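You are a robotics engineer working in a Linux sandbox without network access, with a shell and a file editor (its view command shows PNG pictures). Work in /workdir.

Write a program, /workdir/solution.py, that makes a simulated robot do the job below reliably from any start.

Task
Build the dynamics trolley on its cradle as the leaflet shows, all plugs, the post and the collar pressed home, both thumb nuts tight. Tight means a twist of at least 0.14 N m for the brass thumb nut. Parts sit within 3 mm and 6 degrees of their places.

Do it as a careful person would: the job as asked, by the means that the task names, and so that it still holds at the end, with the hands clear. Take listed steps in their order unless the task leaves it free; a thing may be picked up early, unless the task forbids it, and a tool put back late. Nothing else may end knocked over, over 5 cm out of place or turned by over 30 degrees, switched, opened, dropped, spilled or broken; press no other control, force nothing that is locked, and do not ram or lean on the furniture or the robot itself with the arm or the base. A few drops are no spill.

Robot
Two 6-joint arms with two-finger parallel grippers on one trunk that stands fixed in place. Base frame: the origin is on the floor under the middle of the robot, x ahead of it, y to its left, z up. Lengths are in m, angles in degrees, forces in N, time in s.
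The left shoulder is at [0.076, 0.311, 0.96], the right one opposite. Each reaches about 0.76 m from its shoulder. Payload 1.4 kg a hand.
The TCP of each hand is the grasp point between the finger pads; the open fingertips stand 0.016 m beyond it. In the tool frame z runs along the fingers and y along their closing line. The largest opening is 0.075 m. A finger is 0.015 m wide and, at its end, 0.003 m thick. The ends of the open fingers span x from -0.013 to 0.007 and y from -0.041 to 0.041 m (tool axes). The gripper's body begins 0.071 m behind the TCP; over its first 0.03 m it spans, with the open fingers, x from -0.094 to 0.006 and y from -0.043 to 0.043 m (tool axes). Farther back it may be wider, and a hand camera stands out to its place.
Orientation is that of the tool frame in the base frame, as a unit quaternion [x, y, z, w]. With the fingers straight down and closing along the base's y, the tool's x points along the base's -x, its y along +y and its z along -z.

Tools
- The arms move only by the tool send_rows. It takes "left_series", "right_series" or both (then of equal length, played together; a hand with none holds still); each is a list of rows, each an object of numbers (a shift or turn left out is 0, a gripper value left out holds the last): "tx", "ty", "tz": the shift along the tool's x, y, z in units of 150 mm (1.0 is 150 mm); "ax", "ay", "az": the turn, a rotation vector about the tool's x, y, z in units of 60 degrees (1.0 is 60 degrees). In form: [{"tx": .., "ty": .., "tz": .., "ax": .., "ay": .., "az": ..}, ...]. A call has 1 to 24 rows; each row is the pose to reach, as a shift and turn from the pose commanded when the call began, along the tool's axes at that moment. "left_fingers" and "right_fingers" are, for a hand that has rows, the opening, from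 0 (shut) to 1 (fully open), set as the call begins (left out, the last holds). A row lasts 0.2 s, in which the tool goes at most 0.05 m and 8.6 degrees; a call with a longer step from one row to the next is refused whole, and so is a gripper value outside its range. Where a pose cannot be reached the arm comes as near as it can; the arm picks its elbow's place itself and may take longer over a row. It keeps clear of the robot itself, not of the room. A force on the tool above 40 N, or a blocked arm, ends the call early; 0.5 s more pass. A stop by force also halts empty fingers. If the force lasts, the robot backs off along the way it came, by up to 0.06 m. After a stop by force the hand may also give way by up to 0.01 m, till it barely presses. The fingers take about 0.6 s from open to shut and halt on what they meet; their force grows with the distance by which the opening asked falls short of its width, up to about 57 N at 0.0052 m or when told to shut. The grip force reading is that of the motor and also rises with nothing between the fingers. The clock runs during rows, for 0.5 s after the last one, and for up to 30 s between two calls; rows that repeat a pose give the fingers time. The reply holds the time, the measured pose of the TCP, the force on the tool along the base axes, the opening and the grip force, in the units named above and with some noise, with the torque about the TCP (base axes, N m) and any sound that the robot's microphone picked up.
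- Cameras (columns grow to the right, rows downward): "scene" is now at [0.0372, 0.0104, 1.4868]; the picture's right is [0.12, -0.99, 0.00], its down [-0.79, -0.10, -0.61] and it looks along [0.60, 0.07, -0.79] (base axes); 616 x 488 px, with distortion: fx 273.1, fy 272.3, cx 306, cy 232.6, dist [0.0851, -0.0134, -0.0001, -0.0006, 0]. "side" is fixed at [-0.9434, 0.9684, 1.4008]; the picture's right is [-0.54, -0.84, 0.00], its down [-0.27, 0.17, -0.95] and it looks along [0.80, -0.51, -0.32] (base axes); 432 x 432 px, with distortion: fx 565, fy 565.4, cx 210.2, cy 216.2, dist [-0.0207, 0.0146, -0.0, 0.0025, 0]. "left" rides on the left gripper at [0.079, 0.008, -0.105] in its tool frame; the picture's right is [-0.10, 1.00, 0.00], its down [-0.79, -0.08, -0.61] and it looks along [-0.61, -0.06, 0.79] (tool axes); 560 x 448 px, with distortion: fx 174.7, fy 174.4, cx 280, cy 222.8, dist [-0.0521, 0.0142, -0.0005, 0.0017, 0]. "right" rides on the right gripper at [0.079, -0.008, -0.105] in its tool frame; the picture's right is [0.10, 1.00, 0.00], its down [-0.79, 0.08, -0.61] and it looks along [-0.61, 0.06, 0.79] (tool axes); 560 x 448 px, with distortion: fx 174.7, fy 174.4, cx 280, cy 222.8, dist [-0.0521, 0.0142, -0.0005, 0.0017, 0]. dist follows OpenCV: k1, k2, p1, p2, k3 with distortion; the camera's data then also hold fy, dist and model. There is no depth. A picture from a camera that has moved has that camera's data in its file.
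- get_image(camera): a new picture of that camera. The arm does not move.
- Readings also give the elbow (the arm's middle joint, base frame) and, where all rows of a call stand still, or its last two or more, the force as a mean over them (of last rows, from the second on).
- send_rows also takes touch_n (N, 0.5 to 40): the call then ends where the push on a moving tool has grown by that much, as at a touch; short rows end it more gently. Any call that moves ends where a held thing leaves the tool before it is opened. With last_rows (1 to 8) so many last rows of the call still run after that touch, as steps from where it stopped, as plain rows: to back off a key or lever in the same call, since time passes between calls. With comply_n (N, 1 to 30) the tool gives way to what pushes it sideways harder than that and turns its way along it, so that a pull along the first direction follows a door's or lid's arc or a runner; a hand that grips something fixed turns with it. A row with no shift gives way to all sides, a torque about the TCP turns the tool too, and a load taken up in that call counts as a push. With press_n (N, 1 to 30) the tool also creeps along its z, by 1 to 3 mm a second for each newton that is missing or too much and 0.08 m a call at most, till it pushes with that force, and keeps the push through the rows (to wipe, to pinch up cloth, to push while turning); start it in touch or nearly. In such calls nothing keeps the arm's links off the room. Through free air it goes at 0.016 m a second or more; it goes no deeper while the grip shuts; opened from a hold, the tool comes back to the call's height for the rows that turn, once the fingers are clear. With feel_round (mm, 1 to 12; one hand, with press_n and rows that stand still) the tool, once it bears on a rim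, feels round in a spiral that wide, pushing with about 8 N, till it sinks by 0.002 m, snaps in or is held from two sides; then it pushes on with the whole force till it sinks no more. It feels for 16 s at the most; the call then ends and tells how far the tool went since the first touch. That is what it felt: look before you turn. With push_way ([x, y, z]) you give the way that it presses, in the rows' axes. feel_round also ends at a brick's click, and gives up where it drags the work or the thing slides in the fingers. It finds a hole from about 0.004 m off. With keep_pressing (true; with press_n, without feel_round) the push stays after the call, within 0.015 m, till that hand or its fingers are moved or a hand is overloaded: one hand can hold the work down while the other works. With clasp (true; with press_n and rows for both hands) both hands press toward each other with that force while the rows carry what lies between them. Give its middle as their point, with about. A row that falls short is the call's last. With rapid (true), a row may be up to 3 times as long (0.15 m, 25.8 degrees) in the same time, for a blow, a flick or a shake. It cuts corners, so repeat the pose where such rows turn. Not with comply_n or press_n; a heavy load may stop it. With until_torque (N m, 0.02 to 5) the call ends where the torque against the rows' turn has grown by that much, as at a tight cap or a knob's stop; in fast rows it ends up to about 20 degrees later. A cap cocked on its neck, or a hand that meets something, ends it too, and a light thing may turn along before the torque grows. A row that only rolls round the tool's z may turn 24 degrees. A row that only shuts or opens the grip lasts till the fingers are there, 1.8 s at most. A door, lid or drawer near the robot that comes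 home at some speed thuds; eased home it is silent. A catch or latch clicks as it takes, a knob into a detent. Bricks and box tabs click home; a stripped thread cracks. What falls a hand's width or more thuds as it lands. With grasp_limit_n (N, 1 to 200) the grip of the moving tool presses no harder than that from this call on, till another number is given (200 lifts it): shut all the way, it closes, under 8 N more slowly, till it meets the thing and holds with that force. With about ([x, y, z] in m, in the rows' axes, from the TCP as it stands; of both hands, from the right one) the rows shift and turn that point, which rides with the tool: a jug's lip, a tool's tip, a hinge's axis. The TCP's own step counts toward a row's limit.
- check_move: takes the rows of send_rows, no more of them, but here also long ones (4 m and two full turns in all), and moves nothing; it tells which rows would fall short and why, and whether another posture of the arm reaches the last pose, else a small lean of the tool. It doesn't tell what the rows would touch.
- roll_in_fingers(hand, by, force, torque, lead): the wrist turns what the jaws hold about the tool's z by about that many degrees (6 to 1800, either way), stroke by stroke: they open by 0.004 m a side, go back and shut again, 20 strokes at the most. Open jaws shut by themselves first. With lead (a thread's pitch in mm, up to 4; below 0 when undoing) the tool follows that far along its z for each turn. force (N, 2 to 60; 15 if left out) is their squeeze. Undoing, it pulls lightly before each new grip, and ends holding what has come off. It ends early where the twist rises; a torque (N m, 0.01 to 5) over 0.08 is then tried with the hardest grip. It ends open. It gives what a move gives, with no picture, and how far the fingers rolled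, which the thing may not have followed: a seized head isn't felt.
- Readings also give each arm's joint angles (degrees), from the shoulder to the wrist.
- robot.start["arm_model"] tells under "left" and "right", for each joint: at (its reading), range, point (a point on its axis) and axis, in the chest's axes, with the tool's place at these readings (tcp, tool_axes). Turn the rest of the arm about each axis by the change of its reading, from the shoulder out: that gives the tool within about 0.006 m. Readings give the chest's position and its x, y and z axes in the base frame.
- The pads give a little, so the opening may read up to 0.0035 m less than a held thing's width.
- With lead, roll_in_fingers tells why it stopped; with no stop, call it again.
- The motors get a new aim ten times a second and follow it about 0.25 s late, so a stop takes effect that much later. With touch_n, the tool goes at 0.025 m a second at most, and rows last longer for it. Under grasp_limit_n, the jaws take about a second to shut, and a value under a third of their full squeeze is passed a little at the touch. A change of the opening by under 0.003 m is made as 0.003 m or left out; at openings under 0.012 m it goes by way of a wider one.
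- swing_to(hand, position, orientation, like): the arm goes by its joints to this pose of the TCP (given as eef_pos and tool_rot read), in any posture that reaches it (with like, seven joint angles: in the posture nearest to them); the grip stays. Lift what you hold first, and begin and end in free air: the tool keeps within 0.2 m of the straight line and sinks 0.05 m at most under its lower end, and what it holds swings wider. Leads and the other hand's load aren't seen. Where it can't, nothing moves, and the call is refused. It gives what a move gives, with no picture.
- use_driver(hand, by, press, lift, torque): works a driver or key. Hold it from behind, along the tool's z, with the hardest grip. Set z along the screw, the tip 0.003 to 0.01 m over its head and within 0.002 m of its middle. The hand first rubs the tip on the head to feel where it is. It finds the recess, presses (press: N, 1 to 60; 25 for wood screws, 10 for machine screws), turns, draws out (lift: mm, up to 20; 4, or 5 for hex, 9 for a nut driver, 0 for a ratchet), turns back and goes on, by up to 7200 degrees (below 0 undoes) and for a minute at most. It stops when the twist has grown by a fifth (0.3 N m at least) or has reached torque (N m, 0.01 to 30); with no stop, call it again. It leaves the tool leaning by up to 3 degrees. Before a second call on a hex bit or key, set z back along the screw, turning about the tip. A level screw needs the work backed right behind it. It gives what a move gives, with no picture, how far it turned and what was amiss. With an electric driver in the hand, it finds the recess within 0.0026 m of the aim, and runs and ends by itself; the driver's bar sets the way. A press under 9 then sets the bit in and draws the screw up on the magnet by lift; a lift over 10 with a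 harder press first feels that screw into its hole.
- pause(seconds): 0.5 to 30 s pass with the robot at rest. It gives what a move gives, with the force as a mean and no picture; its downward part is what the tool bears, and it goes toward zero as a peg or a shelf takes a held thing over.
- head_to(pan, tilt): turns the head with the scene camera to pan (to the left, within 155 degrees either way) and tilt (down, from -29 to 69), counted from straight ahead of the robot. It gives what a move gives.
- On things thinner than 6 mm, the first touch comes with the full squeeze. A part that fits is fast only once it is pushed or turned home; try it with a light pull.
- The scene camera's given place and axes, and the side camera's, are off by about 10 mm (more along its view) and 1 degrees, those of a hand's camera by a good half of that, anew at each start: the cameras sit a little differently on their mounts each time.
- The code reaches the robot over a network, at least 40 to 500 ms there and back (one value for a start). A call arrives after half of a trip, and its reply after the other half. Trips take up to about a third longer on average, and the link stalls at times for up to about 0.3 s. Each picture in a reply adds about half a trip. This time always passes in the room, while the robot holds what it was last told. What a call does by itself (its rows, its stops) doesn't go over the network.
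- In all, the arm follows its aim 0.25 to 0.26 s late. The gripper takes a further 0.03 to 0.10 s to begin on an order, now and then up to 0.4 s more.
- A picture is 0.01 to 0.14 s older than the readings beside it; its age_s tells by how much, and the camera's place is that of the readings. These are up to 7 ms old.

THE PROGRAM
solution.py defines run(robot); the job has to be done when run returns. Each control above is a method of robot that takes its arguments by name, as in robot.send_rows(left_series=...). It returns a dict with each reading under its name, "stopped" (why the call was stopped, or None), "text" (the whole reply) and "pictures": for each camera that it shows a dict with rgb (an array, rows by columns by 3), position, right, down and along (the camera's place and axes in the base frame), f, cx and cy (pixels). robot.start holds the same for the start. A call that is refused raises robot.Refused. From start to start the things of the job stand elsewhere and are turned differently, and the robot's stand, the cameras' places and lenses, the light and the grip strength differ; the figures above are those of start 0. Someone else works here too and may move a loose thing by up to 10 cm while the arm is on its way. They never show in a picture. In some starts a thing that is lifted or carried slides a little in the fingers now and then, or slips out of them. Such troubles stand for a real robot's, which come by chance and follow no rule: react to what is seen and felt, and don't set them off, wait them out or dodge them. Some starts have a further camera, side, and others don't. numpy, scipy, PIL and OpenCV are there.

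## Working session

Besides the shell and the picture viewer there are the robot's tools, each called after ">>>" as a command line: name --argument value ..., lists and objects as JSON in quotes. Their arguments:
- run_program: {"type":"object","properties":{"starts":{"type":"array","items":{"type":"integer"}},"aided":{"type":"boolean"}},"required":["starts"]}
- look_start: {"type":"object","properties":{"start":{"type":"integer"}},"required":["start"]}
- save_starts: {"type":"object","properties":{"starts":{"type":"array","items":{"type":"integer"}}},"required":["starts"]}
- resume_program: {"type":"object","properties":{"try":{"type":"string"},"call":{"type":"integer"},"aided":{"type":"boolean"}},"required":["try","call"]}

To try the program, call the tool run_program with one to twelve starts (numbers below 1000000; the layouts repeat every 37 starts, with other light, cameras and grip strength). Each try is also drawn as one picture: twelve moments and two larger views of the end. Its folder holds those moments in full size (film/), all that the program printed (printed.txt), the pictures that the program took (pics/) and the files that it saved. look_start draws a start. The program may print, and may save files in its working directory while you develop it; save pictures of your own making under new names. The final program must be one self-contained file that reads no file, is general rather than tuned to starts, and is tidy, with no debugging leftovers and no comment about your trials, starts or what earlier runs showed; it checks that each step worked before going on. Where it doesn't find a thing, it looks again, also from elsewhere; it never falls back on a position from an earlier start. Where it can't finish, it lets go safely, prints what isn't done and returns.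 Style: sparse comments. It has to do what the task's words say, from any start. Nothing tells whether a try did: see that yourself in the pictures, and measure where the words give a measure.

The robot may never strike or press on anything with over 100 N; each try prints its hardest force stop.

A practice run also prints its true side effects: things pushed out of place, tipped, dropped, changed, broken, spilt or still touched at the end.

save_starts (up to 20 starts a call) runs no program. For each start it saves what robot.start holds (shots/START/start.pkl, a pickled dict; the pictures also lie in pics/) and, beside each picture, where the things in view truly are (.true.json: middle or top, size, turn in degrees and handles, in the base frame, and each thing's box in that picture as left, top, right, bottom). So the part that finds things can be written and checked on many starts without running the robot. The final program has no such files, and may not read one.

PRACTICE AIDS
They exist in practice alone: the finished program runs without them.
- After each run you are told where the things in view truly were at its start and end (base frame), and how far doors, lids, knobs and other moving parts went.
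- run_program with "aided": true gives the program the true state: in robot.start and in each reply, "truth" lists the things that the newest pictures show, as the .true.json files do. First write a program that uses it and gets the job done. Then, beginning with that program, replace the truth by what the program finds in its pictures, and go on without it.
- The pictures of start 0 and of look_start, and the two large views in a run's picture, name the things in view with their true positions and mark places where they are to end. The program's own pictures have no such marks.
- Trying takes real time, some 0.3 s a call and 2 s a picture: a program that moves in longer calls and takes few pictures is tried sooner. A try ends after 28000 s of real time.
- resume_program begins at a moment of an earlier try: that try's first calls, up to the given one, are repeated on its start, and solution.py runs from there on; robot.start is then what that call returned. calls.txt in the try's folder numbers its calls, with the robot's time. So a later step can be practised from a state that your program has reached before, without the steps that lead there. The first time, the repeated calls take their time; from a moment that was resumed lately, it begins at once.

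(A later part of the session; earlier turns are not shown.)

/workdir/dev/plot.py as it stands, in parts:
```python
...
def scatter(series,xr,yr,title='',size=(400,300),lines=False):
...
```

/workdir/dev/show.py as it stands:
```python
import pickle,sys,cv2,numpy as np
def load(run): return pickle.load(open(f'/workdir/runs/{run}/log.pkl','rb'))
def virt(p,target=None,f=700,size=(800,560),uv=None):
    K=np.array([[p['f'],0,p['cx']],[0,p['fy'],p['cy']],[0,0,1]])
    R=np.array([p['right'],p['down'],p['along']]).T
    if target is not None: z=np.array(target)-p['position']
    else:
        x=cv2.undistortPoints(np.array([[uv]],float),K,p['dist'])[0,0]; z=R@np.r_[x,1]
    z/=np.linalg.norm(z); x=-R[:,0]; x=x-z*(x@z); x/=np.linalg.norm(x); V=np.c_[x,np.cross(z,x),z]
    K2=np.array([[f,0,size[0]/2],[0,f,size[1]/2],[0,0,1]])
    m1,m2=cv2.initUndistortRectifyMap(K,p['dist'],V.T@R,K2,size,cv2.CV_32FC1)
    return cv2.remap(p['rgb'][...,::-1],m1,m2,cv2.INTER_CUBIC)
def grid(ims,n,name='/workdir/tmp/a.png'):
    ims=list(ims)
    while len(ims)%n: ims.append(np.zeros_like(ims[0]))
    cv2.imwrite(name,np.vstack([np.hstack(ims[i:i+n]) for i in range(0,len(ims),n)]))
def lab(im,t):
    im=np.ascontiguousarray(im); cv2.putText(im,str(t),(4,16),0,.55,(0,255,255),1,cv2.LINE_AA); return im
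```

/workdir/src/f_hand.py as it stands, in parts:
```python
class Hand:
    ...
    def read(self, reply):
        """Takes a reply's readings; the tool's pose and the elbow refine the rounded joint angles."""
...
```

```bash
cd /workdir; cat src/c_view.py src/d_chain.py src/e_belief.py
```

```text
def tone(rgb):
    """Log brightness and two log colour ratios; their differences ignore exposure and tint."""
    log = np.log(rgb + np.float32(14))
    return log @ np.array([[0.2, 0.9, -0.45], [0.25, -0.9, -0.45], [0.1, 0, 0.9]], np.float32)


def lookup(image, uv):
    flat = np.asarray(uv, np.float32).reshape(-1, 2)
    padded = np.zeros((len(flat) // 512 * 512 + 512, 2), np.float32)
    padded[:len(flat)] = flat
    out = cv2.remap(image, padded.reshape(-1, 512, 2), None, cv2.INTER_LINEAR, borderMode=cv2.BORDER_REPLICATE)
    return out.reshape(len(padded), -1)[:len(flat)].reshape(uv.shape[:-1] + (-1,))


class Picture:
    def __init__(self, data):
        self.rgb = np.asarray(data['rgb'], np.float32)
        self.f = np.array([data['f'], data.get('fy', data['f'])])
        self.middle = np.array([data['cx'], data['cy']])
        self.dist = np.array(data.get('dist', np.zeros(5)), float)
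        self.size = np.array(self.rgb.shape[1::-1])
        self.stated = at(*np.array(data['position']) * 1000)
        self.stated[:3, :3] = Rotation.from_matrix(np.c_[data['right'], data['down'], data['along']]).as_matrix()
        self._tones = {}

    def tones(self, blur):
        if blur not in self._tones:
            self._tones[blur] = tone(cv2.GaussianBlur(self.rgb, (0, 0), blur))
        return self._tones[blur]

    def project(self, points):
        """Pixels of points in the camera's frame."""
        z = np.maximum(points[..., 2], 1e-3)
        x, y = np.clip(points[..., 0] / z, -3, 3), np.clip(points[..., 1] / z, -3, 3)
        k1, k2, p1, p2, k3 = self.dist
        r2 = x * x + y * y
        s = np.minimum(r2, 5.0 if self.f[0] < 200 else 2.6)
        gain = 1 + s * (k1 + s * (k2 + s * k3))
        u = x * gain + 2 * p1 * x * y + p2 * (r2 + 2 * x * x)
        v = y * gain + 2 * p2 * x * y + p1 * (r2 + 2 * y * y)
        return np.stack([u, v], -1) * self.f + self.middle

    def rays(self, uv):
        K = np.array([[self.f[0], 0, self.middle[0]], [0, self.f[1], self.middle[1]], [0, 0, 1]])
        xy = cv2.undistortPoints(np.asarray(uv, float).reshape(-1, 1, 2), K, self.dist)[:, 0]
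        return unit(np.c_[xy, np.ones(len(xy))])

    def slopes(self, camera, points):
        """Pixels of world points, and their change with a shift of the points."""
        local = apply(inv(camera), points)
        uv = self.project(local)
        return uv, np.stack([self.project(local + 0.01 * e) - uv for e in camera[:3, :3]], -1) * 100

    def inside(self, uv, margin=3):
        return ((uv > margin) & (uv < self.size - 1 - margin)).all(-1)


class Outline:
    """The visible colour edges of some of the bodies, as a camera should show them."""

    def __init__(self, picture, camera, bodies, wanted, spacing=2.0, width=1.6):
        eye, back = camera[:3, 3], inv(camera)
        parts = []
        for b in wanted:
            shape, T = bodies[b]
            sight = shape.points - apply(inv(T), eye)
            facing = np.einsum('nkj,nj->nk', shape.faces, sight) < 0
            k = np.flatnonzero(facing[:, 0] != facing[:, 1])
            local = apply(back @ T, shape.points[k])
            seen = (local[:, 2] > 15) & picture.inside(picture.project(local))
            k, local = k[seen], local[seen]
            ahead = picture.project(local + 0.01 * shape.tangents[k] @ (back @ T)[:3, :3].T)
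            run = np.cumsum(norm(ahead - picture.project(local)) * 100 * shape.length[k]) / spacing
            k = k[np.diff(np.floor(run), prepend=0) > 0]
            out = unit(np.cross(shape.tangents[k], sight[k]))
            out *= np.sign((out * shape.faces[k].sum(1)).sum(1))[:, None]
            R = T[:3, :3].T
            parts.append((np.full(len(k), b), k, shape.owner[k], apply(T, shape.points[k]), shape.tangents[k] @ R, out @ R))
        body, index, owner, points, tangents, out = map(np.concatenate, zip(*parts))
        uv, slope = picture.slopes(camera, points)
        along = unit(np.einsum('nij,nj->ni', slope, tangents))
        normal = np.c_[-along[:, 1], along[:, 0]]
        rate = np.einsum('ni,nij,nj->n', normal, slope, out)
        normal *= np.sign(rate)[:, None]
        offsets = np.array([-width, -0.4, 0.4, width])[:, None, None] / np.maximum(np.abs(rate), 0.05)[:, None]
        hit, solid, colour = cast(eye, unit(points + offsets * out - eye).reshape(-1, 3), bodies)
        hit, solid, colour = hit.reshape(4, -1), solid.reshape(4, -1), colour.reshape(4, -1, 3)
        inner, outer = 0.4 * colour[0] + 0.6 * colour[1], 0.6 * colour[2] + 0.4 * colour[3]
        keep = (hit[1] == body) & (solid[1] == owner) & (colour[:, :, 0] >= 0).all(0)
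        keep &= norm(tone(np.abs(colour[2])) - tone(np.abs(colour[1]))) > 0.12
        self.picture = picture
        self.body, self.index, self.points = body[keep], index[keep], points[keep]
        self.uv, self.slope, self.normal = uv[keep], slope[keep], normal[keep]
        self.inner, self.outer, self.behind = inner[keep], outer[keep], hit[2][keep]
        self.contrast = tone(self.outer) - tone(self.inner)

    def motion(self):
        """How each edge point's pixel follows a twist of its body about the world's origin."""
        return np.concatenate([self.slope, np.cross(self.points[:, None], self.slope)], 2)

    def match(self, uv=None, blur=0.7, reach=1.5, pick=slice(None)):
        """Per edge point, from 1 where the picture has the expected contrast down to -1."""
        uv = self.uv[pick] if uv is None else uv
        tones, shift, wanted = self.picture.tones(blur), self.normal[pick] * reach, self.contrast[pick]
        found = lookup(tones, uv + shift) - lookup(tones, uv - shift)
        wanted = wanted.astype(np.float32)
        agree = np.einsum('...i,...i->...', found, wanted)
        return 2 * agree / (np.einsum('...i,...i->...', found, found) + (wanted ** 2).sum(-1) + 0.004)

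    def measure(self, uv, reach):
        """How far each edge lies from uv along its normal, in pixels, and a weight for that."""
        s = np.arange(-reach - 1.0, reach + 1.01, 0.5)
        side = np.c_[self.normal[:, 1], -self.normal[:, 0]][:, None] * 0.7
        line = uv[:, None] + s[:, None] * self.normal[:, None]
        rgb = sum(lookup(self.picture.rgb, line + k * side) for k in (-1, 0, 1)) / 3
        change = self.outer - self.inner
        grey = unit(self.outer + self.inner)
        way = change - 0.6 * grey * (change * grey).sum(1, keepdims=True)
        profile = np.einsum('nsc,nc->ns', rgb, way / (way * change).sum(1, keepdims=True))
        rise = profile[:, 2:] - profile[:, :-2]
        mid = rise[:, 1:-1]
        peak = (mid >= rise[:, :-2]) & (mid >= rise[:, 2:])
        k = np.argmax(peak * np.minimum(mid, 0.6) * np.exp(-0.5 * (s[2:-2] / reach) ** 2), 1)
        n = np.arange(len(k))
        a, b, c = rise[n, k], rise[n, k + 1], rise[n, k + 2]
        offset = s[k + 2] + 0.25 * np.clip((a - c) / np.minimum(a - 2 * b + c, -1e-6), -1, 1)
        weight = peak[n, k] * np.clip(b / 0.2, 0, 1) * np.clip(b * norm(change) / 14, 0, 1)
        return offset, weight * np.clip(self.match(uv + offset[:, None] * self.normal) * 2, 0, 1)
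class Chain:
    """The kinematics of one arm."""

    STRAIGHT = np.radians([0, 0, 90, 0, 90, 0])

    def __init__(self, model, chest):
        self.used = norm(np.array(model['axis'])) > 0.5
        self.limits = np.radians(model['range'])[self.used]
        self.zero = np.radians(model['at'])[self.used]
        self.points = (np.array(model['point'])[self.used] + chest) * 1000
        self.axes = unit(np.array(model['axis'])[self.used])
        self.tool = at(*(np.array(model['tcp']) + chest) * 1000)
        self.tool[:3, :3] = Rotation.from_matrix(np.transpose(model['tool_axes'])).as_matrix()
        self.tool, self.points, self.axes = self.frames(self.STRAIGHT)
        self.zero = self.STRAIGHT
        self.signs = np.sign((self.axes * [EZ, -EY, -EY, -EY, EZ, EX]).sum(1))
        self.wrist = np.r_[self.points[4, :2], self.points[5, 2]]

    def frames(self, q):
        """The tool's pose, and a point on each joint's axis with its direction."""
        R, t = np.eye(3), np.zeros(3)
        points, axes = np.empty((2, 6, 3))
        for j, (point, axis) in enumerate(zip(self.points, self.axes)):
            points[j], axes[j] = R @ point + t, R @ axis
            R = R @ cv2.Rodrigues(axis * (q[j] - self.zero[j]))[0]
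            t = points[j] - R @ point
        T = at(*t)
        T[:3, :3] = R
        return T @ self.tool, points, axes

    def pose(self, q):
        return self.frames(q)[0]

    def jacobian(self, q, point=np.zeros(3)):
        """Shift of a point that rides with the tool, and the tool's turn, for each joint."""
        _, points, axes = self.frames(q)
        return np.vstack([np.cross(axes, point - points).T, axes.T])

    def solve(self, T):
        """Joint angles for one or many poses; NaN where the arm is too short."""
        D = T @ inv(self.tool)
        ahead, side = D[..., :3, 0], D[..., :3, 1]
        wrist = D[..., :3, :3] @ self.wrist + D[..., :3, 3]
        flat = (wrist - self.points[0])[..., :2] @ [1, 1j]
        yaw = np.angle(flat)
        aim = ahead[..., :2] @ [1, 1j] * np.exp(-1j * yaw)
        pitch = np.arctan2(ahead[..., 2], aim.real)
        shoulder, elbow, hand, end = np.vstack([self.points[1:4], self.wrist])[:, ::2] @ [1, 1j]
        upper, fore = elbow - shoulder, hand - elbow
        goal = self.points[0, 0] + np.abs(flat) + 1j * wrist[..., 2] - shoulder - (end - hand) * np.exp(1j * pitch)
        cosine = (np.abs(goal) ** 2 - abs(upper) ** 2 - abs(fore) ** 2) / (2 * abs(upper * fore))
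        bend = -np.arccos(np.where(np.abs(cosine) <= 1, cosine, np.nan)) - np.angle(fore / upper)
        with np.errstate(invalid='ignore'):
            lift = np.angle(goal / (upper + fore * np.exp(1j * bend)))
        up = np.stack([-np.sin(pitch) * np.cos(yaw), -np.sin(pitch) * np.sin(yaw), np.cos(pitch)], -1)
        roll = np.arctan2((side * up).sum(-1), (side * np.cross(up, ahead)).sum(-1))
        angles = np.stack([yaw, lift, bend, pitch - lift - bend, np.arcsin(np.clip(aim.imag, -1, 1)), roll], -1)
        return self.STRAIGHT + ((angles + np.pi) % (2 * np.pi) - np.pi) * self.signs

    def room(self, q):
        """Degrees left to the nearest joint limit or awkward posture."""
        low = np.maximum(self.limits[:, 0], np.radians([-100, -60, 22, -90, 15, -180]))
        high = np.minimum(self.limits[:, 1], np.radians([100, 110, 160, 90, 165, 180]))
        return np.nan_to_num(np.degrees(np.minimum(q - low, high - q).min(-1)), nan=-99.0)
def spread(shift, degrees):
    """Standard deviations of a pose, from a number or three for its shift and for its turn."""
    return np.r_[np.ones(3) * shift, np.ones(3) * np.radians(degrees)]


class Belief:
    """One Kalman filter over all poses and over the errors of the arms and cameras."""

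    def __init__(self):
        self.cover = np.zeros((0, 0))
        self.owners = []
        self.random = np.random.default_rng(0)

    def enrol(self, owner, sigma):
        n = len(self.cover)
        self.cover = np.pad(self.cover, (0, len(sigma)))
        self.cover[n:, n:] = np.diag(np.square(sigma))
        self.owners.append(owner)
        return slice(n, n + len(sigma))

    def nudge(self, change):
        for owner in self.owners:
            owner.nudge(change[owner.slot])

    def save(self):
        return self.cover.copy(), [(owner.parent, owner.local.copy()) for owner in self.owners]

    def restore(self, saved):
        self.cover = saved[0].copy()
        for owner, (parent, local) in zip(self.owners, saved[1]):
            owner.parent, owner.local = parent, local.copy()

    def between(self, body, other):
        """How the body's pose relative to the other follows the filter's state, in the body's frame."""
        return twist_map(inv(body.pose)) @ (body.twists() - other.twists())

    def doubt(self, body, other):
        A = self.between(body, other)
        return A @ self.cover @ A.T

    def learn(self, A, gap, sigma):
        gain = np.linalg.solve(A @ self.cover @ A.T + np.diag(np.square(sigma)), A @ self.cover).T
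        self.nudge(gain @ gap)
        self.cover -= gain @ A @ self.cover
        self.cover = (self.cover + self.cover.T) / 2

    def search(self, picture, camera, bodies, group, anchor):
        """Tries many poses of the group within its doubt; returns the best as a step in the anchor's frame."""
        scene = [(b.shape, b.pose) for b in bodies]
        wanted = [bodies.index(b) for b in group]
        frame, view, doubt = anchor.pose, camera.pose, self.doubt(anchor, camera)
        best, cloud, prior = np.eye(4), 1.7 * doubt, np.linalg.pinv(doubt, 1e-12)
        for blur, count in ((2.5, 3000), (1.6, 1500), (1.0, 900), (0.7, 500)):
            move = frame @ best @ inv(frame)
            for k in wanted:
                scene[k] = bodies[k].shape, move @ bodies[k].pose
            outline = Outline(picture, view, scene, wanted, 2.0, 1.6)
            if len(outline.uv) < 10:
                break
            pick = self.random.permutation(len(outline.uv))[:200]
            steps = self.random.multivariate_normal(np.zeros(6), cloud, count, check_valid='ignore')
            steps[0] = 0
            shifts = np.einsum('nij,kj->kni', outline.motion()[pick] @ twist_map(frame @ best), steps)
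            if blur > 1 and np.median(norm(shifts)) < 1.2 * blur:
                continue
            total = steps + unstep(best)
            score = outline.match(outline.uv[pick] + shifts, blur, 1.2 * blur + 0.7, pick).mean(1)
            top = np.argsort(0.002 * ((total @ prior) * total).sum(1) - score)[:25]
            best, cloud = best @ step(steps[top[0]]), np.cov(steps[top].T) + 0.02 * cloud
        return unstep(best)

    def fit(self, picture, camera, bodies, group):
        """Matches a group that moves as one to the picture; returns how well each body shows."""
        saved, anchor, n = self.save(), group[0], len(self.cover)
        wanted = [bodies.index(b) for b in group]

        def trace():
            return Outline(picture, camera.pose, [(b.shape, b.pose) for b in bodies], wanted)

        outline, total = trace(), np.zeros(n)
        if len(outline.uv) < 10:
            return {}
        A = self.between(anchor, camera)
        motion = outline.motion() @ twist_map(anchor.pose) @ A
        if np.median(((motion @ self.cover) * motion).sum((1, 2))) > 1.0:
            found = self.search(picture, camera, bodies, group, anchor)
            total = self.cover @ A.T @ np.linalg.solve(A @ self.cover @ A.T + 1e-12 * np.eye(6), found)
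            self.nudge(total)
            outline = trace()
        for reach in (3, 2, 2):
            if len(outline.uv) < 10:
                self.restore(saved)
                return {}
            offset, weight = outline.measure(outline.uv, reach)
            across = np.einsum('ni,nij->nj', outline.normal, outline.motion())
            members = [(outline.body == k, bodies[k].twists() - camera.twists()) for k in wanted if k in outline.body]
            change = np.zeros(n)
            for _ in range(4):
                H, g = np.zeros((n, n)), np.zeros(n)
                for own, twists in members:
                    J, r = across[own], offset[own]
                    w = weight[own] / (1 + ((r - J @ (twists @ change)) / (reach / 3)) ** 2)
                    w /= 0.3 ** 2 * (1 + w.sum() / 60)
                    # Blur may swell or shrink a whole outline, so its size says little.
                    swell = J.T @ w / (w.sum() + 0.25 ** -2)
                    H += twists.T @ (J.T @ (J * w[:, None]) - np.outer(swell, J.T @ w)) @ twists
                    g += twists.T @ (J.T @ (w * r) - swell * (w @ r))
                after = np.linalg.solve(np.eye(n) + self.cover @ H, self.cover)
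                change = after @ (g + H @ total) - total
            self.nudge(change)
            total += change
            outline = trace()
            if norm(change @ np.swapaxes(motion, 1, 2)).max() < 0.4:
                break
        match = outline.match() if len(outline.uv) else np.zeros(0)
        if len(match) < 10 or match.mean() < 0.22:
            self.restore(saved)
            return {b: 0.0 for b in group}
        self.cover = (after + after.T) / 2
        return {bodies[k]: match[outline.body == k].mean() for k in wanted if (outline.body == k).sum() >= 8}

    def see(self, picture, camera, bodies, wanted):
        """Learns from one picture, group by group, the large and well known things first."""
        todo, scores = list(wanted), {}
        while todo:
            anchor = todo[0]
            slack = [np.diag(self.doubt(b, anchor)) @ np.repeat([1, b.shape.radius ** 2], 3) for b in todo]
            group = [b for b, s in zip(todo, slack) if s < 2.0 ** 2]
            scores.update(self.fit(picture, camera, bodies, group))
            todo = [b for b in todo if b not in group]
        return scores


class Body:
    """A rigid thing, placed relative to its parent."""

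    def __init__(self, belief, name, shape, parent, local, sigma):
        self.belief, self.name, self.shape, self.parent, self.local = belief, name, shape, parent, local.copy()
        self.slot = belief.enrol(self, sigma)

    @property
    def pose(self):
        return self.local if self.parent is None else self.parent.pose @ self.local

    def nudge(self, change):
        self.local = self.local @ step(change)

    def twists(self):
        out = np.zeros((6, len(self.belief.cover))) if self.parent is None else self.parent.twists()
        out[:, self.slot] = twist_map(self.pose)
        return out

    def attach(self, parent):
        """Gives the body a new parent and leaves it where it is."""
        F = np.eye(len(self.belief.cover))
        F[self.slot] = self.belief.between(self, parent)
        self.belief.cover = F @ self.belief.cover @ F.T
        self.parent, self.local = parent, inv(parent.pose) @ self.pose

    def loosen(self, sigma, frame=None):
        """Adds doubt, given about the body's middle along the axes of a frame (the world's if None)."""
        axes = at(*apply(self.pose, self.shape.centre) if self.shape else self.pose[:3, 3])
        if frame is not None:
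            axes[:3, :3] = frame[:3, :3]
        G = twist_map(inv(self.pose) @ axes) * sigma
        self.belief.cover[self.slot, self.slot] += G @ G.T

    def put(self, parent, local, sigma):
        """Forgets what was known and starts again from this place."""
        self.parent, self.local = parent, local.copy()
        self.belief.cover[self.slot] = self.belief.cover[:, self.slot] = 0
        self.loosen(sigma)
```

```bash
cd /workdir; cat src/f_hand.py src/g_cell.py dev/lib.py dev/plot.py dev/truth.py solution.py
```

```text
class Hand:
    """One arm. Its joints trail their aim by their friction, and truly stand off their readings."""

    STIFFNESS = np.array([66, 66, 66, 9.5, 9.5, 9.5]) * 1000
    DRIFT = np.radians([0.15, 0.15, 0.2, 0.35, 0.3, 0.3])

    def __init__(self, belief, name, start):
        self.belief, self.name, self.side = belief, name, 1 if name == 'left' else -1
        self.chain = Chain(start['arm_model'][name], np.array(start['chest position']))
        self.parent, self.local = None, np.zeros(12)
        self.slot = belief.enrol(self, np.r_[np.radians([0.8, 1, 1, 3.5, 3.5, 3.5]), self.DRIFT])
        self.q = np.radians(start[name + '_joint angles'])[self.chain.used]
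        self.read(start)
        self.picture = Picture(start['pictures'][name])
        self.mount = inv(self.chain.pose(self.q)) @ self.picture.stated
        self.camera = Body(belief, name, None, self, self.mount, spread((3.5, 3.5, 7), 0.5))
        self.aim, self.synced, self.asked = self.q, False, self.opening
        self.friction, self.bias = np.radians([0.3, 1.25, 0.7, 0.7, 0.6, 0.45]), np.zeros(6)
        self.held, self._cache = None, (None, None)
        self.home = self.chain.solve(at(290, 450 * self.side, 980) @ turn(EY, 180))

    @property
    def error(self):
        return self.local[:6] + self.local[6:]

    @property
    def pose(self):
        q = self.q + self.error
        if not np.array_equal(q, self._cache[0]):
            self._cache = q, self.chain.pose(q)
        return self._cache[1]

    @property
    def shape(self):
        return hand_shape(self.name, round(self.opening * 4) / 4)

    def nudge(self, change):
        self.local = self.local + change

    def twists(self):
        out = np.zeros((6, len(self.belief.cover)))
        out[:, self.slot] = np.tile(self.chain.jacobian(self.q + self.error), 2)
        return out

    def joints(self, T):
        return self.chain.solve(T) - self.error

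    def pose_at(self, q):
        return self.chain.pose(q + self.error)

    def room(self, T):
        q = self.chain.solve(T)
        return np.minimum(self.chain.room(q - self.error), np.nan_to_num(np.degrees(q[..., 2]) - 22, nan=-99.0))

    def read(self, reply):
        """Takes a reply's readings; the tool's pose and the elbow refine the rounded joint angles."""
        def value(key):
            return np.array(reply[f'{self.name}_{key}'])

        q = np.radians(value('joint angles'))[self.chain.used]
        T, points, axes = self.chain.frames(q)
        J = self.chain.jacobian(q, T[:3, 3])
        elbow = np.cross(axes, points[2] - points).T * (np.arange(6) < 2)
        gap = np.r_[np.zeros(6), (value('eef_pos') * 1000 - T[:3, 3]) / 0.08, (value('elbow') * 1000 - points[2]) / 0.15,
                    rotvec(Rotation.from_quat(value('tool_rot')).as_matrix() @ T[:3, :3].T) / 9e-4]
        A = np.vstack([np.eye(6) / 6e-4, J[:3] / 0.08, elbow / 0.15, J[3:] / 9e-4])
        self.moved_to(q + np.linalg.lstsq(A, gap, rcond=None)[0])
        self.opening, self.force = float(value('opening')) * 1000, value('ft_force')

    def moved_to(self, q):
        """Part of the arm's error changes with its posture, and is forgotten as it moves."""
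        keep = np.exp(-np.degrees(np.abs(q - self.q).max()) / 25)
        own, cover = np.arange(self.slot.start + 6, self.slot.stop), self.belief.cover
        cover[own] *= keep
        cover[:, own] *= keep
        cover[own, own] += (1 - keep ** 2) * self.DRIFT ** 2
        self.q, self.local = q, self.local * np.repeat([1, keep], 6)

    def lead(self, path):
        """Aims that draw the joints along a path against their friction."""
        aims, last = [], self.q
        pull = np.clip((self.aim - self.bias - self.q) / self.friction, -1, 1)
        for q in path:
            pull = np.clip(pull + (q - last) / np.radians(0.08), -1, 1)
            aims.append(q + self.bias + pull * self.friction)
            last = q
        return aims

    def spheres(self, q):
        """Middles of balls of radius 42 that cover the arm's links."""
        points = self.chain.frames(q + self.error)[1]
        return np.vstack([np.linspace(points[j], points[j + 1], n) for j, n in ((1, 7), (2, 7), (3, 3))])
TABLE = 740.0


class Trouble(Exception):
    """A step did not work as meant."""


class Cell:
    """The robot and what it knows of the table: looking, clearances and moves."""

    def __init__(self, robot):
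        self.robot, self.belief = robot, Belief()
        self.hands = [Hand(self.belief, name, robot.start) for name in HANDS]
        self.table = Body(self.belief, 'table', Shape(box((170, 1200), 1100, (-30, 0), GREY, drawn=False)), None,
                          at(z=TABLE), spread((0, 0, 1.5), 0))
        walls = [box((-500, 2500), 2500, (-10, 0), (80, 80, 82)), box((1300, 1310), 2500, (0, 2500), (190, 186, 182))]
        walls += [box((-500, 1300), (s * 2000, s * 2010), (0, 2500), (170, 165, 160)) for s in BOTH]
        trunk = box((-400, 150), 420, (600, 885), (70, 68, 70))
        self.room = Body(self.belief, 'room', Shape(trunk, *walls), None, np.eye(4), np.zeros(6))
        self.head = Body(self.belief, 'scene', None, None, np.eye(4), np.zeros(6))
        self.things = []

    def other(self, hand):
        return self.hands[hand is self.hands[0]]

    def bodies(self):
        return self.hands + self.things + [self.table, self.room]

    def take_picture(self, hand):
        name = hand.name if hand else 'scene'
        picture = Picture(self.robot.get_image(camera=name)['pictures'][name])
        if hand:
            hand.moved_to(hand.chain.solve(picture.stated @ inv(hand.mount)))
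            hand.picture = picture
        return picture

    def look(self, hand, *wanted):
        """Takes a picture with a hand's camera; returns how well each wanted body shows in it."""
        picture = self.take_picture(hand)
        self.belief.fit(picture, hand.camera, self.bodies(), [hand])
        return self.belief.see(picture, hand.camera, self.bodies(), wanted)

    def gaps(self, tools, points, limit, ignore=(), only=None):
        """For each tool pose, the least distance of points in its frame to the things around."""
        world = apply(tools, points)
        best = np.full(world.shape[:-2], float(limit))
        low, high = world.reshape(-1, 3).min(0), world.reshape(-1, 3).max(0)
        for body in self.things + [self.table, self.room] if only is None else only:
            if body not in ignore and body.parent not in self.hands:
                T = body.pose
                corners = apply(T, body.shape.corners)
                if (corners.min(0) - limit < high).all() and (corners.max(0) + limit > low).all():
                    best = np.minimum(best, body.shape.distance(apply(inv(T), world), limit).min(-1))
        return best

    def load_points(self, hand):
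        points = hand_points(hand.name, hand.opening)
        return np.vstack([points, apply(hand.held.local, hand.held.shape.skin(5))]) if hand.held else points

    def arms_gap(self, hand, q, other_q, limit, links_only=False):
        """The least distance between the two arms, with what they hold."""
        other = self.other(hand)
        mine, theirs = hand.spheres(q), other.spheres(other_q)
        T, U = hand.pose_at(q), other.pose_at(other_q)
        best = min(limit, norm(mine[:, None] - theirs).min() - 84)
        for arm, tool, balls in ((hand, T, theirs), (other, U, mine)):
            best = min(best, arm.shape.distance(apply(inv(tool), balls), limit + 42).min() - 42)
        if not links_only and norm(T[:3, 3] - U[:3, 3]) < 480:
            points = apply(inv(U) @ T, self.load_points(hand))
            best = min(best, other.shape.distance(points, limit).min())
            if other.held:
                best = min(best, other.held.shape.distance(apply(inv(other.held.local), points), limit).min())
        return best

    def clearance(self, hand, path, limit):
        tools = np.array([hand.pose_at(q) for q in path])
        arms = [self.arms_gap(hand, q, self.other(hand).q, 2 * limit) / 2 for q in path]
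        return np.minimum(self.gaps(tools, self.load_points(hand), limit), arms)

    def call(self, control, **arguments):
        reply = control(**arguments)
        for hand in self.hands:
            hand.read(reply)
        return reply

    def send(self, hand, aims, opening=None, **options):
        """Plays joint aims as rows."""
        scale = np.repeat([150, np.pi / 3], 3)
        if opening is not None:
            hand.asked = float(np.clip(opening, 0, 75))
            options[hand.name + '_fingers'] = hand.asked / 75
        rows, last = [], hand.aim
        for aim in aims:
            d = unstep(inv(hand.chain.pose(last)) @ hand.chain.pose(aim))
            count = int(max(norm(d[:3]) / 42, np.degrees(norm(d[3:])) / 7.8)) + 1
            rows += list(np.linspace(last, aim, count + 1)[1:])
            last = aim
        for first in range(0, len(rows), 24):
            back, part = inv(hand.chain.pose(hand.aim)), rows[first:first + 24]
            series = [dict(zip(('tx', 'ty', 'tz', 'ax', 'ay', 'az'), (unstep(back @ hand.chain.pose(q)) / scale).tolist()))
                      for q in part]
            reply = self.call(self.robot.send_rows, **{hand.name + '_series': series}, **options)
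            hand.aim = part[-1]
            if reply['stopped']:
                hand.aim, hand.synced = hand.q + hand.bias, False
                raise Trouble(f'the {hand.name} arm stopped: {reply["stopped"]}')
        return reply

    def follow(self, hand, path, rest=1, free=True, **options):
        """Draws the joints along a path; in free air their friction is learnt from where they end."""
        before = hand.q
        aims = hand.lead(path)
        self.send(hand, aims + aims[-1:] * rest, **options)
        pull = (hand.aim - hand.bias - path[-1]) / hand.friction
        moved = (np.abs(pull) > 0.99) & (np.abs(hand.q - before) > np.radians(0.1))
        miss = np.clip(path[-1] - hand.q, -0.008, 0.008) * moved * free
        hand.friction = np.maximum(hand.friction + 0.15 * miss * pull, np.radians(0.15))
        hand.bias = hand.bias + 0.2 * miss

    def line(self, hand, T, pace=12.0, start=None):
        """Joint angles along a straight move of the tool."""
        start = hand.pose if start is None else start
        count = int(max(norm(T[:3, 3] - start[:3, 3]), 3 * angle(start, T)) / pace) + 1
        tools = np.array([blend(start, T, (k + 1) / count) for k in range(count)])
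        if hand.room(tools).min() < -3:
            raise Trouble(f'the {hand.name} arm cannot reach')
        return list(hand.joints(tools))

    def slide(self, hand, T, pace=12.0, **options):
        self.follow(hand, self.line(hand, T, pace), **options)

    def route(self, hand, goal):
        """A free path of the joints to the goal, or None."""
        def raised(q, height):
            for lift in (height, height / 2, 0):
                T = at(z=lift) @ hand.pose_at(q)
                if lift == 0 or hand.room(T) > 0:
                    return hand.joints(T)

        def backed(q):
            T = hand.pose_at(q) @ at(z=-70)
            return hand.joints(T) if hand.room(T) > 0 else q

        ends = self.clearance(hand, [hand.q, goal], 16)
        tops = [[raised(hand.q, h), raised(goal, h)] for h in (60, 140)] + [[backed(hand.q), backed(goal)]]
        ways = [[]] + tops + [[a, hand.home, b] for a, b in tops]
        ways += [[tops[k % 3][0], (hand.q + goal + hand.home) / 3 + self.belief.random.normal(0, 0.3, 6), tops[k // 3 % 3][1]]
                 for k in range(27)]
        for way in ways:
            path = [hand.q]
            for q in way + [goal]:
                A, B = hand.pose_at(path[-1]), hand.pose_at(q)
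                size = max(norm(A[:3, 3] - B[:3, 3]) / 28, angle(A, B) / 6, np.degrees(np.abs(q - path[-1]).max()) / 6)
                path += list(np.linspace(path[-1], q, int(size) + 2)[1:])
            path = np.array(path)
            run = np.r_[0, np.cumsum(np.degrees(np.abs(np.diff(path, axis=0)).max(1)))]
            need = np.minimum(15, np.minimum(ends[0] - 1 + run, ends[1] - 1 + run[-1] - run))
            if hand.chain.room(path[1:]).min() > -4 and (self.clearance(hand, path, 16) >= need).all():
                return list(path[1:])
        return None

    def travel(self, hand, goal, opening=None):
        """Goes to a pose or to joint angles through free air, with the other arm out of the way if need be."""
        goal = hand.joints(goal) if goal.ndim == 2 else goal
        if hand.chain.room(goal) < -4:
            raise Trouble(f'the {hand.name} arm cannot reach')
        other = self.other(hand)
        path = self.route(hand, goal) if self.arms_gap(hand, goal, other.q, 10) > 5 else None
        if path is None and np.abs(other.q - other.home).max() > 0.1:
            away = self.route(other, other.home)
            if away:
                self.follow(other, away)
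            path = self.route(hand, goal)
        if path is None:
            raise Trouble(f'the {hand.name} arm has no free way')
        self.follow(hand, path, opening=opening)
        if not hand.synced and self.clearance(hand, [hand.q], 25)[0] >= 20:
            self.swing(hand, goal)

    def swing(self, hand, q):
        """An absolute move, after which the commanded pose is known again."""
        T = hand.chain.pose(q)
        self.call(self.robot.swing_to, hand=hand.name, position=(T[:3, 3] / 1000).tolist(),
                  orientation=Rotation.from_matrix(T[:3, :3]).as_quat().tolist())
        hand.aim, hand.synced, hand.bias = q, True, np.zeros(6)

    def settle(self, hand, T, point, slack, tries=8):
        """Creeps to the pose till a point that rides with the tool is within slack (shift and turn, world axes)."""
        local, best = apply(inv(T), point), np.inf
        for _ in range(tries + 1):
            now = hand.pose
            miss = np.r_[point - apply(now, local), rotvec(T[:3, :3] @ now[:3, :3].T)] / slack
            best = max(norm(miss[:2]), np.abs(miss[2:]).max())
            if best < 1 or _ == tries:
                break
            J = hand.chain.jacobian(hand.q + hand.error, apply(now, local)) / slack[:, None]
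            # Each joint that moves may stick or jump, so as few as possible do.
            options = []
            for use in itertools.product((False, True), repeat=6):
                A = J * use
                change = np.linalg.solve(A.T @ A + np.eye(6) * 300, A.T @ miss)
                if (np.abs(change[list(use)]) > np.radians(0.07)).all():
                    options.append((((miss - A @ change) ** 2).sum() + ((A * np.radians(0.11)) ** 2).sum(), change))
            change = min(options[1:] or options, key=lambda option: option[0])[1]
            self.nudge_joints(hand, change)
        return best

    def nudge_joints(self, hand, change):
        way, before = np.sign(change), hand.q
        stuck = np.maximum((hand.aim - hand.bias - hand.q) * way, hand.friction)
        aim = hand.q + hand.bias + change + way * np.minimum(stuck, 2 * hand.friction)
        resting = hand.q + hand.bias + 0.5 * np.clip(hand.aim - hand.bias - hand.q, -hand.friction, hand.friction)
        self.send(hand, [np.where(way != 0, aim, resting)] * 2)
        miss = np.clip((hand.aim - hand.bias - hand.q) * way - hand.friction, -0.006, 0.006)
        hand.friction = np.maximum(hand.friction + 0.15 * miss * (np.abs(hand.q - before) * np.abs(way) > 0.001), np.radians(0.15))
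import sys,os,pickle,time,glob
sys.path.insert(0,'/workdir/dev')
for _f in sorted(glob.glob('/workdir/src/*.py')): exec(compile(open(_f).read(),_f,'exec'))
np.set_printoptions(precision=2,suppress=True,linewidth=170)
from show import grid,lab
from truth import things
def overlay(pic,cam,bodies,wanted,scale=3,box=None,flip=True):
    im=cv2.resize(np.clip(pic.rgb[...,::-1],0,255).astype(np.uint8),None,fx=scale,fy=scale,interpolation=cv2.INTER_CUBIC)
    o=Outline(pic,cam,[(b.shape,b.pose) for b in bodies],[bodies.index(b) for b in wanted],3)
    if len(o.uv):
        for (u,v),m in zip((o.uv+.5)*scale-.5,o.match()): cv2.circle(im,(int(u*16),int(v*16)),13,(0,255,0) if m>.3 else (255,0,255),-1,cv2.LINE_AA,4)
    if box: im=im[box[1]*scale:box[3]*scale,box[0]*scale:box[2]*scale]
    return cv2.rotate(im,cv2.ROTATE_180) if flip else im
import cv2,numpy as np
def scatter(series,xr,yr,title='',size=(400,300),lines=False):
    im=np.full((size[1],size[0],3),255,np.uint8); C=[(200,0,0),(0,150,0),(0,0,220),(150,0,150),(0,150,200),(90,90,90)]
    f=lambda x,y:(int((x-xr[0])/(xr[1]-xr[0])*size[0]),int(size[1]-(y-yr[0])/(yr[1]-yr[0])*size[1]))
    cv2.line(im,f(xr[0],0),f(xr[1],0),(180,)*3); cv2.line(im,f(0,yr[0]),f(0,yr[1]),(180,)*3)
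    for (X,Y),c in zip(series,C):
        P=[f(x,y) for x,y in zip(X,Y)]
        for p in P: cv2.circle(im,p,2,c,-1)
        if lines: cv2.polylines(im,[np.array(P)],False,c)
    cv2.putText(im,f'{title} x{xr} y{yr}',(4,14),0,.42,(0,0,0),1,cv2.LINE_AA); cv2.rectangle(im,(0,0),(size[0]-1,size[1]-1),(0,0,0)); return im
import json,numpy as np
def things(s):
    th=[]
    for c in ['scene','left','right','side']:
        try: t=json.load(open(f'/workdir/shots/{s}/pics/000_{c}.true.json'))['things']
        except: continue
        for x in t:
            if not any(y['name']==x['name'] and np.allclose(y['centre'],x['centre'],atol=.002) for y in th): th.append(x)
    return th
exec(open('/workdir/dev/lib.py').read())
def run(robot):
    c=Cell(robot); rec=[]; rng=np.random.default_rng(1)
    for h in c.hands: c.swing(h,h.home)
    Q=[h.chain.solve(at(500,150*h.side,900)@turn(EY,180-25)) for h in c.hands]
    for h,q in zip(c.hands,Q): c.swing(h,q)
    scale = np.repeat([150, np.pi / 3], 3)
    def both(A,tag):
        kw={}
        for h,a in zip(c.hands,A):
            back=inv(h.chain.pose(h.aim)); kw[h.name+'_series']=[dict(zip(('tx','ty','tz','ax','ay','az'),(unstep(back@h.chain.pose(q))/scale).tolist())) for q in a]
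        b=[h.q for h in c.hands]; a0=[h.aim for h in c.hands]; r=c.call(robot.send_rows,**kw)
        for h,a,q0,aa in zip(c.hands,A,b,a0): h.aim=a[-1]; rec.append((tag,h.name,aa,np.array(a),q0,h.q))
    W=np.radians([0.3, 1.25, 0.7, 0.7, 0.6, 0.5])
    for i in range(150):
        A=[]; mode=i%3
        for h,q in zip(c.hands,Q):
            s=np.where(rng.random(6)<.5+(q-h.q)*30,1,-1); amp=W*rng.uniform(.7,1.3,6)+np.radians(rng.uniform(0,.5,6))
            a=h.q+s*amp
            A.append([a]*3 if mode==0 else [h.aim+(a-h.aim)*k/4 for k in (1,2,3,4,4)] if mode==1 else [a,h.q,h.q])
        both(A,mode)
        if i%10==0: both([[h.aim]*3 for h in c.hands],'hold')
    pickle.dump(rec,open('rec.pkl','wb'))
```

View /workdir/start0/pics/000_scene.png

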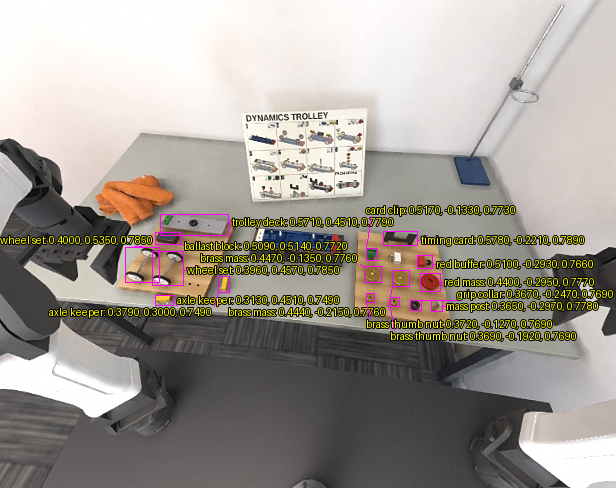

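```bash
cd /workdir; cat > tmp/p1.py <<'E'
exec(open('/workdir/dev/lib.py').read())
from plot import scatter
rec=pickle.load(open('runs/012_start2/rec.pkl','rb'))
rows=[]
for mode in (2,0):
  ims=[]
  for j in range(6):
    S=[]
    for hn in HANDS:
        X=[];Y=[]
        for tag,h,aa,A,q0,q1 in rec:
            if tag==mode and h==hn: X.append(np.degrees(A[0][j]-q0[j])); Y.append(np.degrees(q1[j]-q0[j]))
        S.append((X,Y))
    r=[1,2.4,1.6,1.6,1.4,1.3][j]
    ims.append(scatter(S,(-r,r),(-.4,.4) if mode==2 else (-1,1),f'm{mode} j{j}',size=(500,270)))
  rows+= [np.hstack(ims[:3]),np.hstack(ims[3:])]
cv2.imwrite('tmp/a.png',np.vstack(rows))
E
python3 tmp/p1.py; cat runs/012_start2/calls.txt | head -20; ls runs/012_start2
```

```text
1 0.9 s swing_to
2 1.9 s swing_to
3 3.5 s swing_to
4 5.0 s swing_to
5 6.4 s send_rows
6 7.7 s send_rows
7 9.4 s send_rows
8 10.8 s send_rows
9 12.1 s send_rows
10 13.9 s send_rows
11 15.2 s send_rows
12 16.6 s send_rows
13 18.3 s send_rows
14 19.6 s send_rows
15 20.9 s send_rows
16 22.7 s send_rows
17 24.1 s send_rows
18 25.4 s send_rows
19 26.7 s send_rows
20 28.5 s send_rows
calls.txt
film
film.png
pics
printed.txt
rec.pkl
solution.py
```

View /workdir/tmp/a.png

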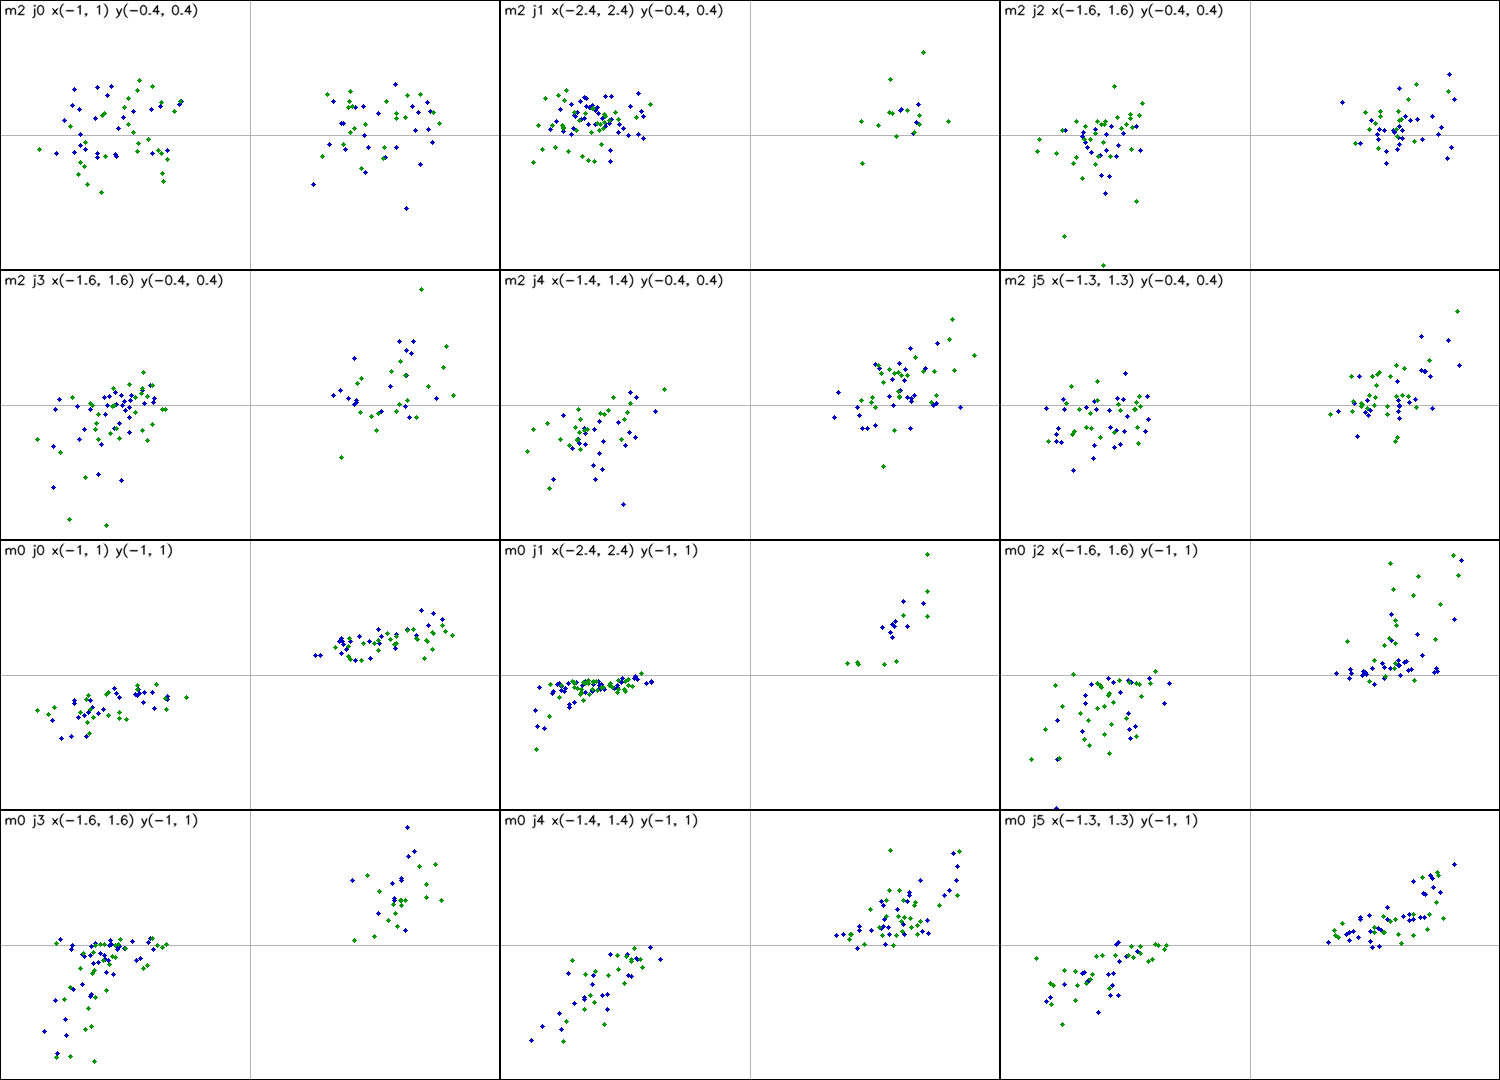

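```bash
cd /workdir; cat > tmp/p2.py <<'E'
exec(open('/workdir/dev/lib.py').read())
from plot import scatter
rec=pickle.load(open('runs/012_start2/rec.pkl','rb'))
rows=[]
ims=[];ims2=[];ims3=[]
for j in range(6):
    S=[];S2=[];S3=[]
    D=np.degrees(np.array([(A[0][j]-q0[j],aa[j]-q0[j],q1[j]-q0[j]) for tag,h,aa,A,q0,q1 in rec if tag==2]))
    r=[1,2.4,1.6,1.6,1.4,1.3][j]
    ims.append(scatter([(D[D[:,0]>0,1],D[D[:,0]>0,2]),(D[D[:,0]<0,1],D[D[:,0]<0,2])],(-r,r),(-.3,.3),f'prev offset j{j}',size=(500,270)))
    D=np.degrees(np.array([(A[0][j]-q0[j],aa[j]-q0[j],q1[j]-q0[j],A[-1][j]-q1[j]) for tag,h,aa,A,q0,q1 in rec if tag==0]))
    D1=np.degrees(np.array([(A[0][j]-q0[j],aa[j]-q0[j],q1[j]-q0[j],A[-1][j]-q1[j]) for tag,h,aa,A,q0,q1 in rec if tag==1]))
    ims2.append(scatter([(D[:,2],D[:,3]),(D1[D1[:,1]*D1[:,3]>0,2],D1[D1[:,1]*D1[:,3]>0,3]),(D1[D1[:,1]*D1[:,3]<0,2],D1[D1[:,1]*D1[:,3]<0,3])],(-1,1),(-r,r),f'lag vs move j{j}',size=(500,270)))
cv2.imwrite('tmp/a.png',np.vstack([np.hstack(ims[:3]),np.hstack(ims[3:]),np.hstack(ims2[:3]),np.hstack(ims2[3:])]))
E
python3 tmp/p2.py
```

```text
(no output)
```

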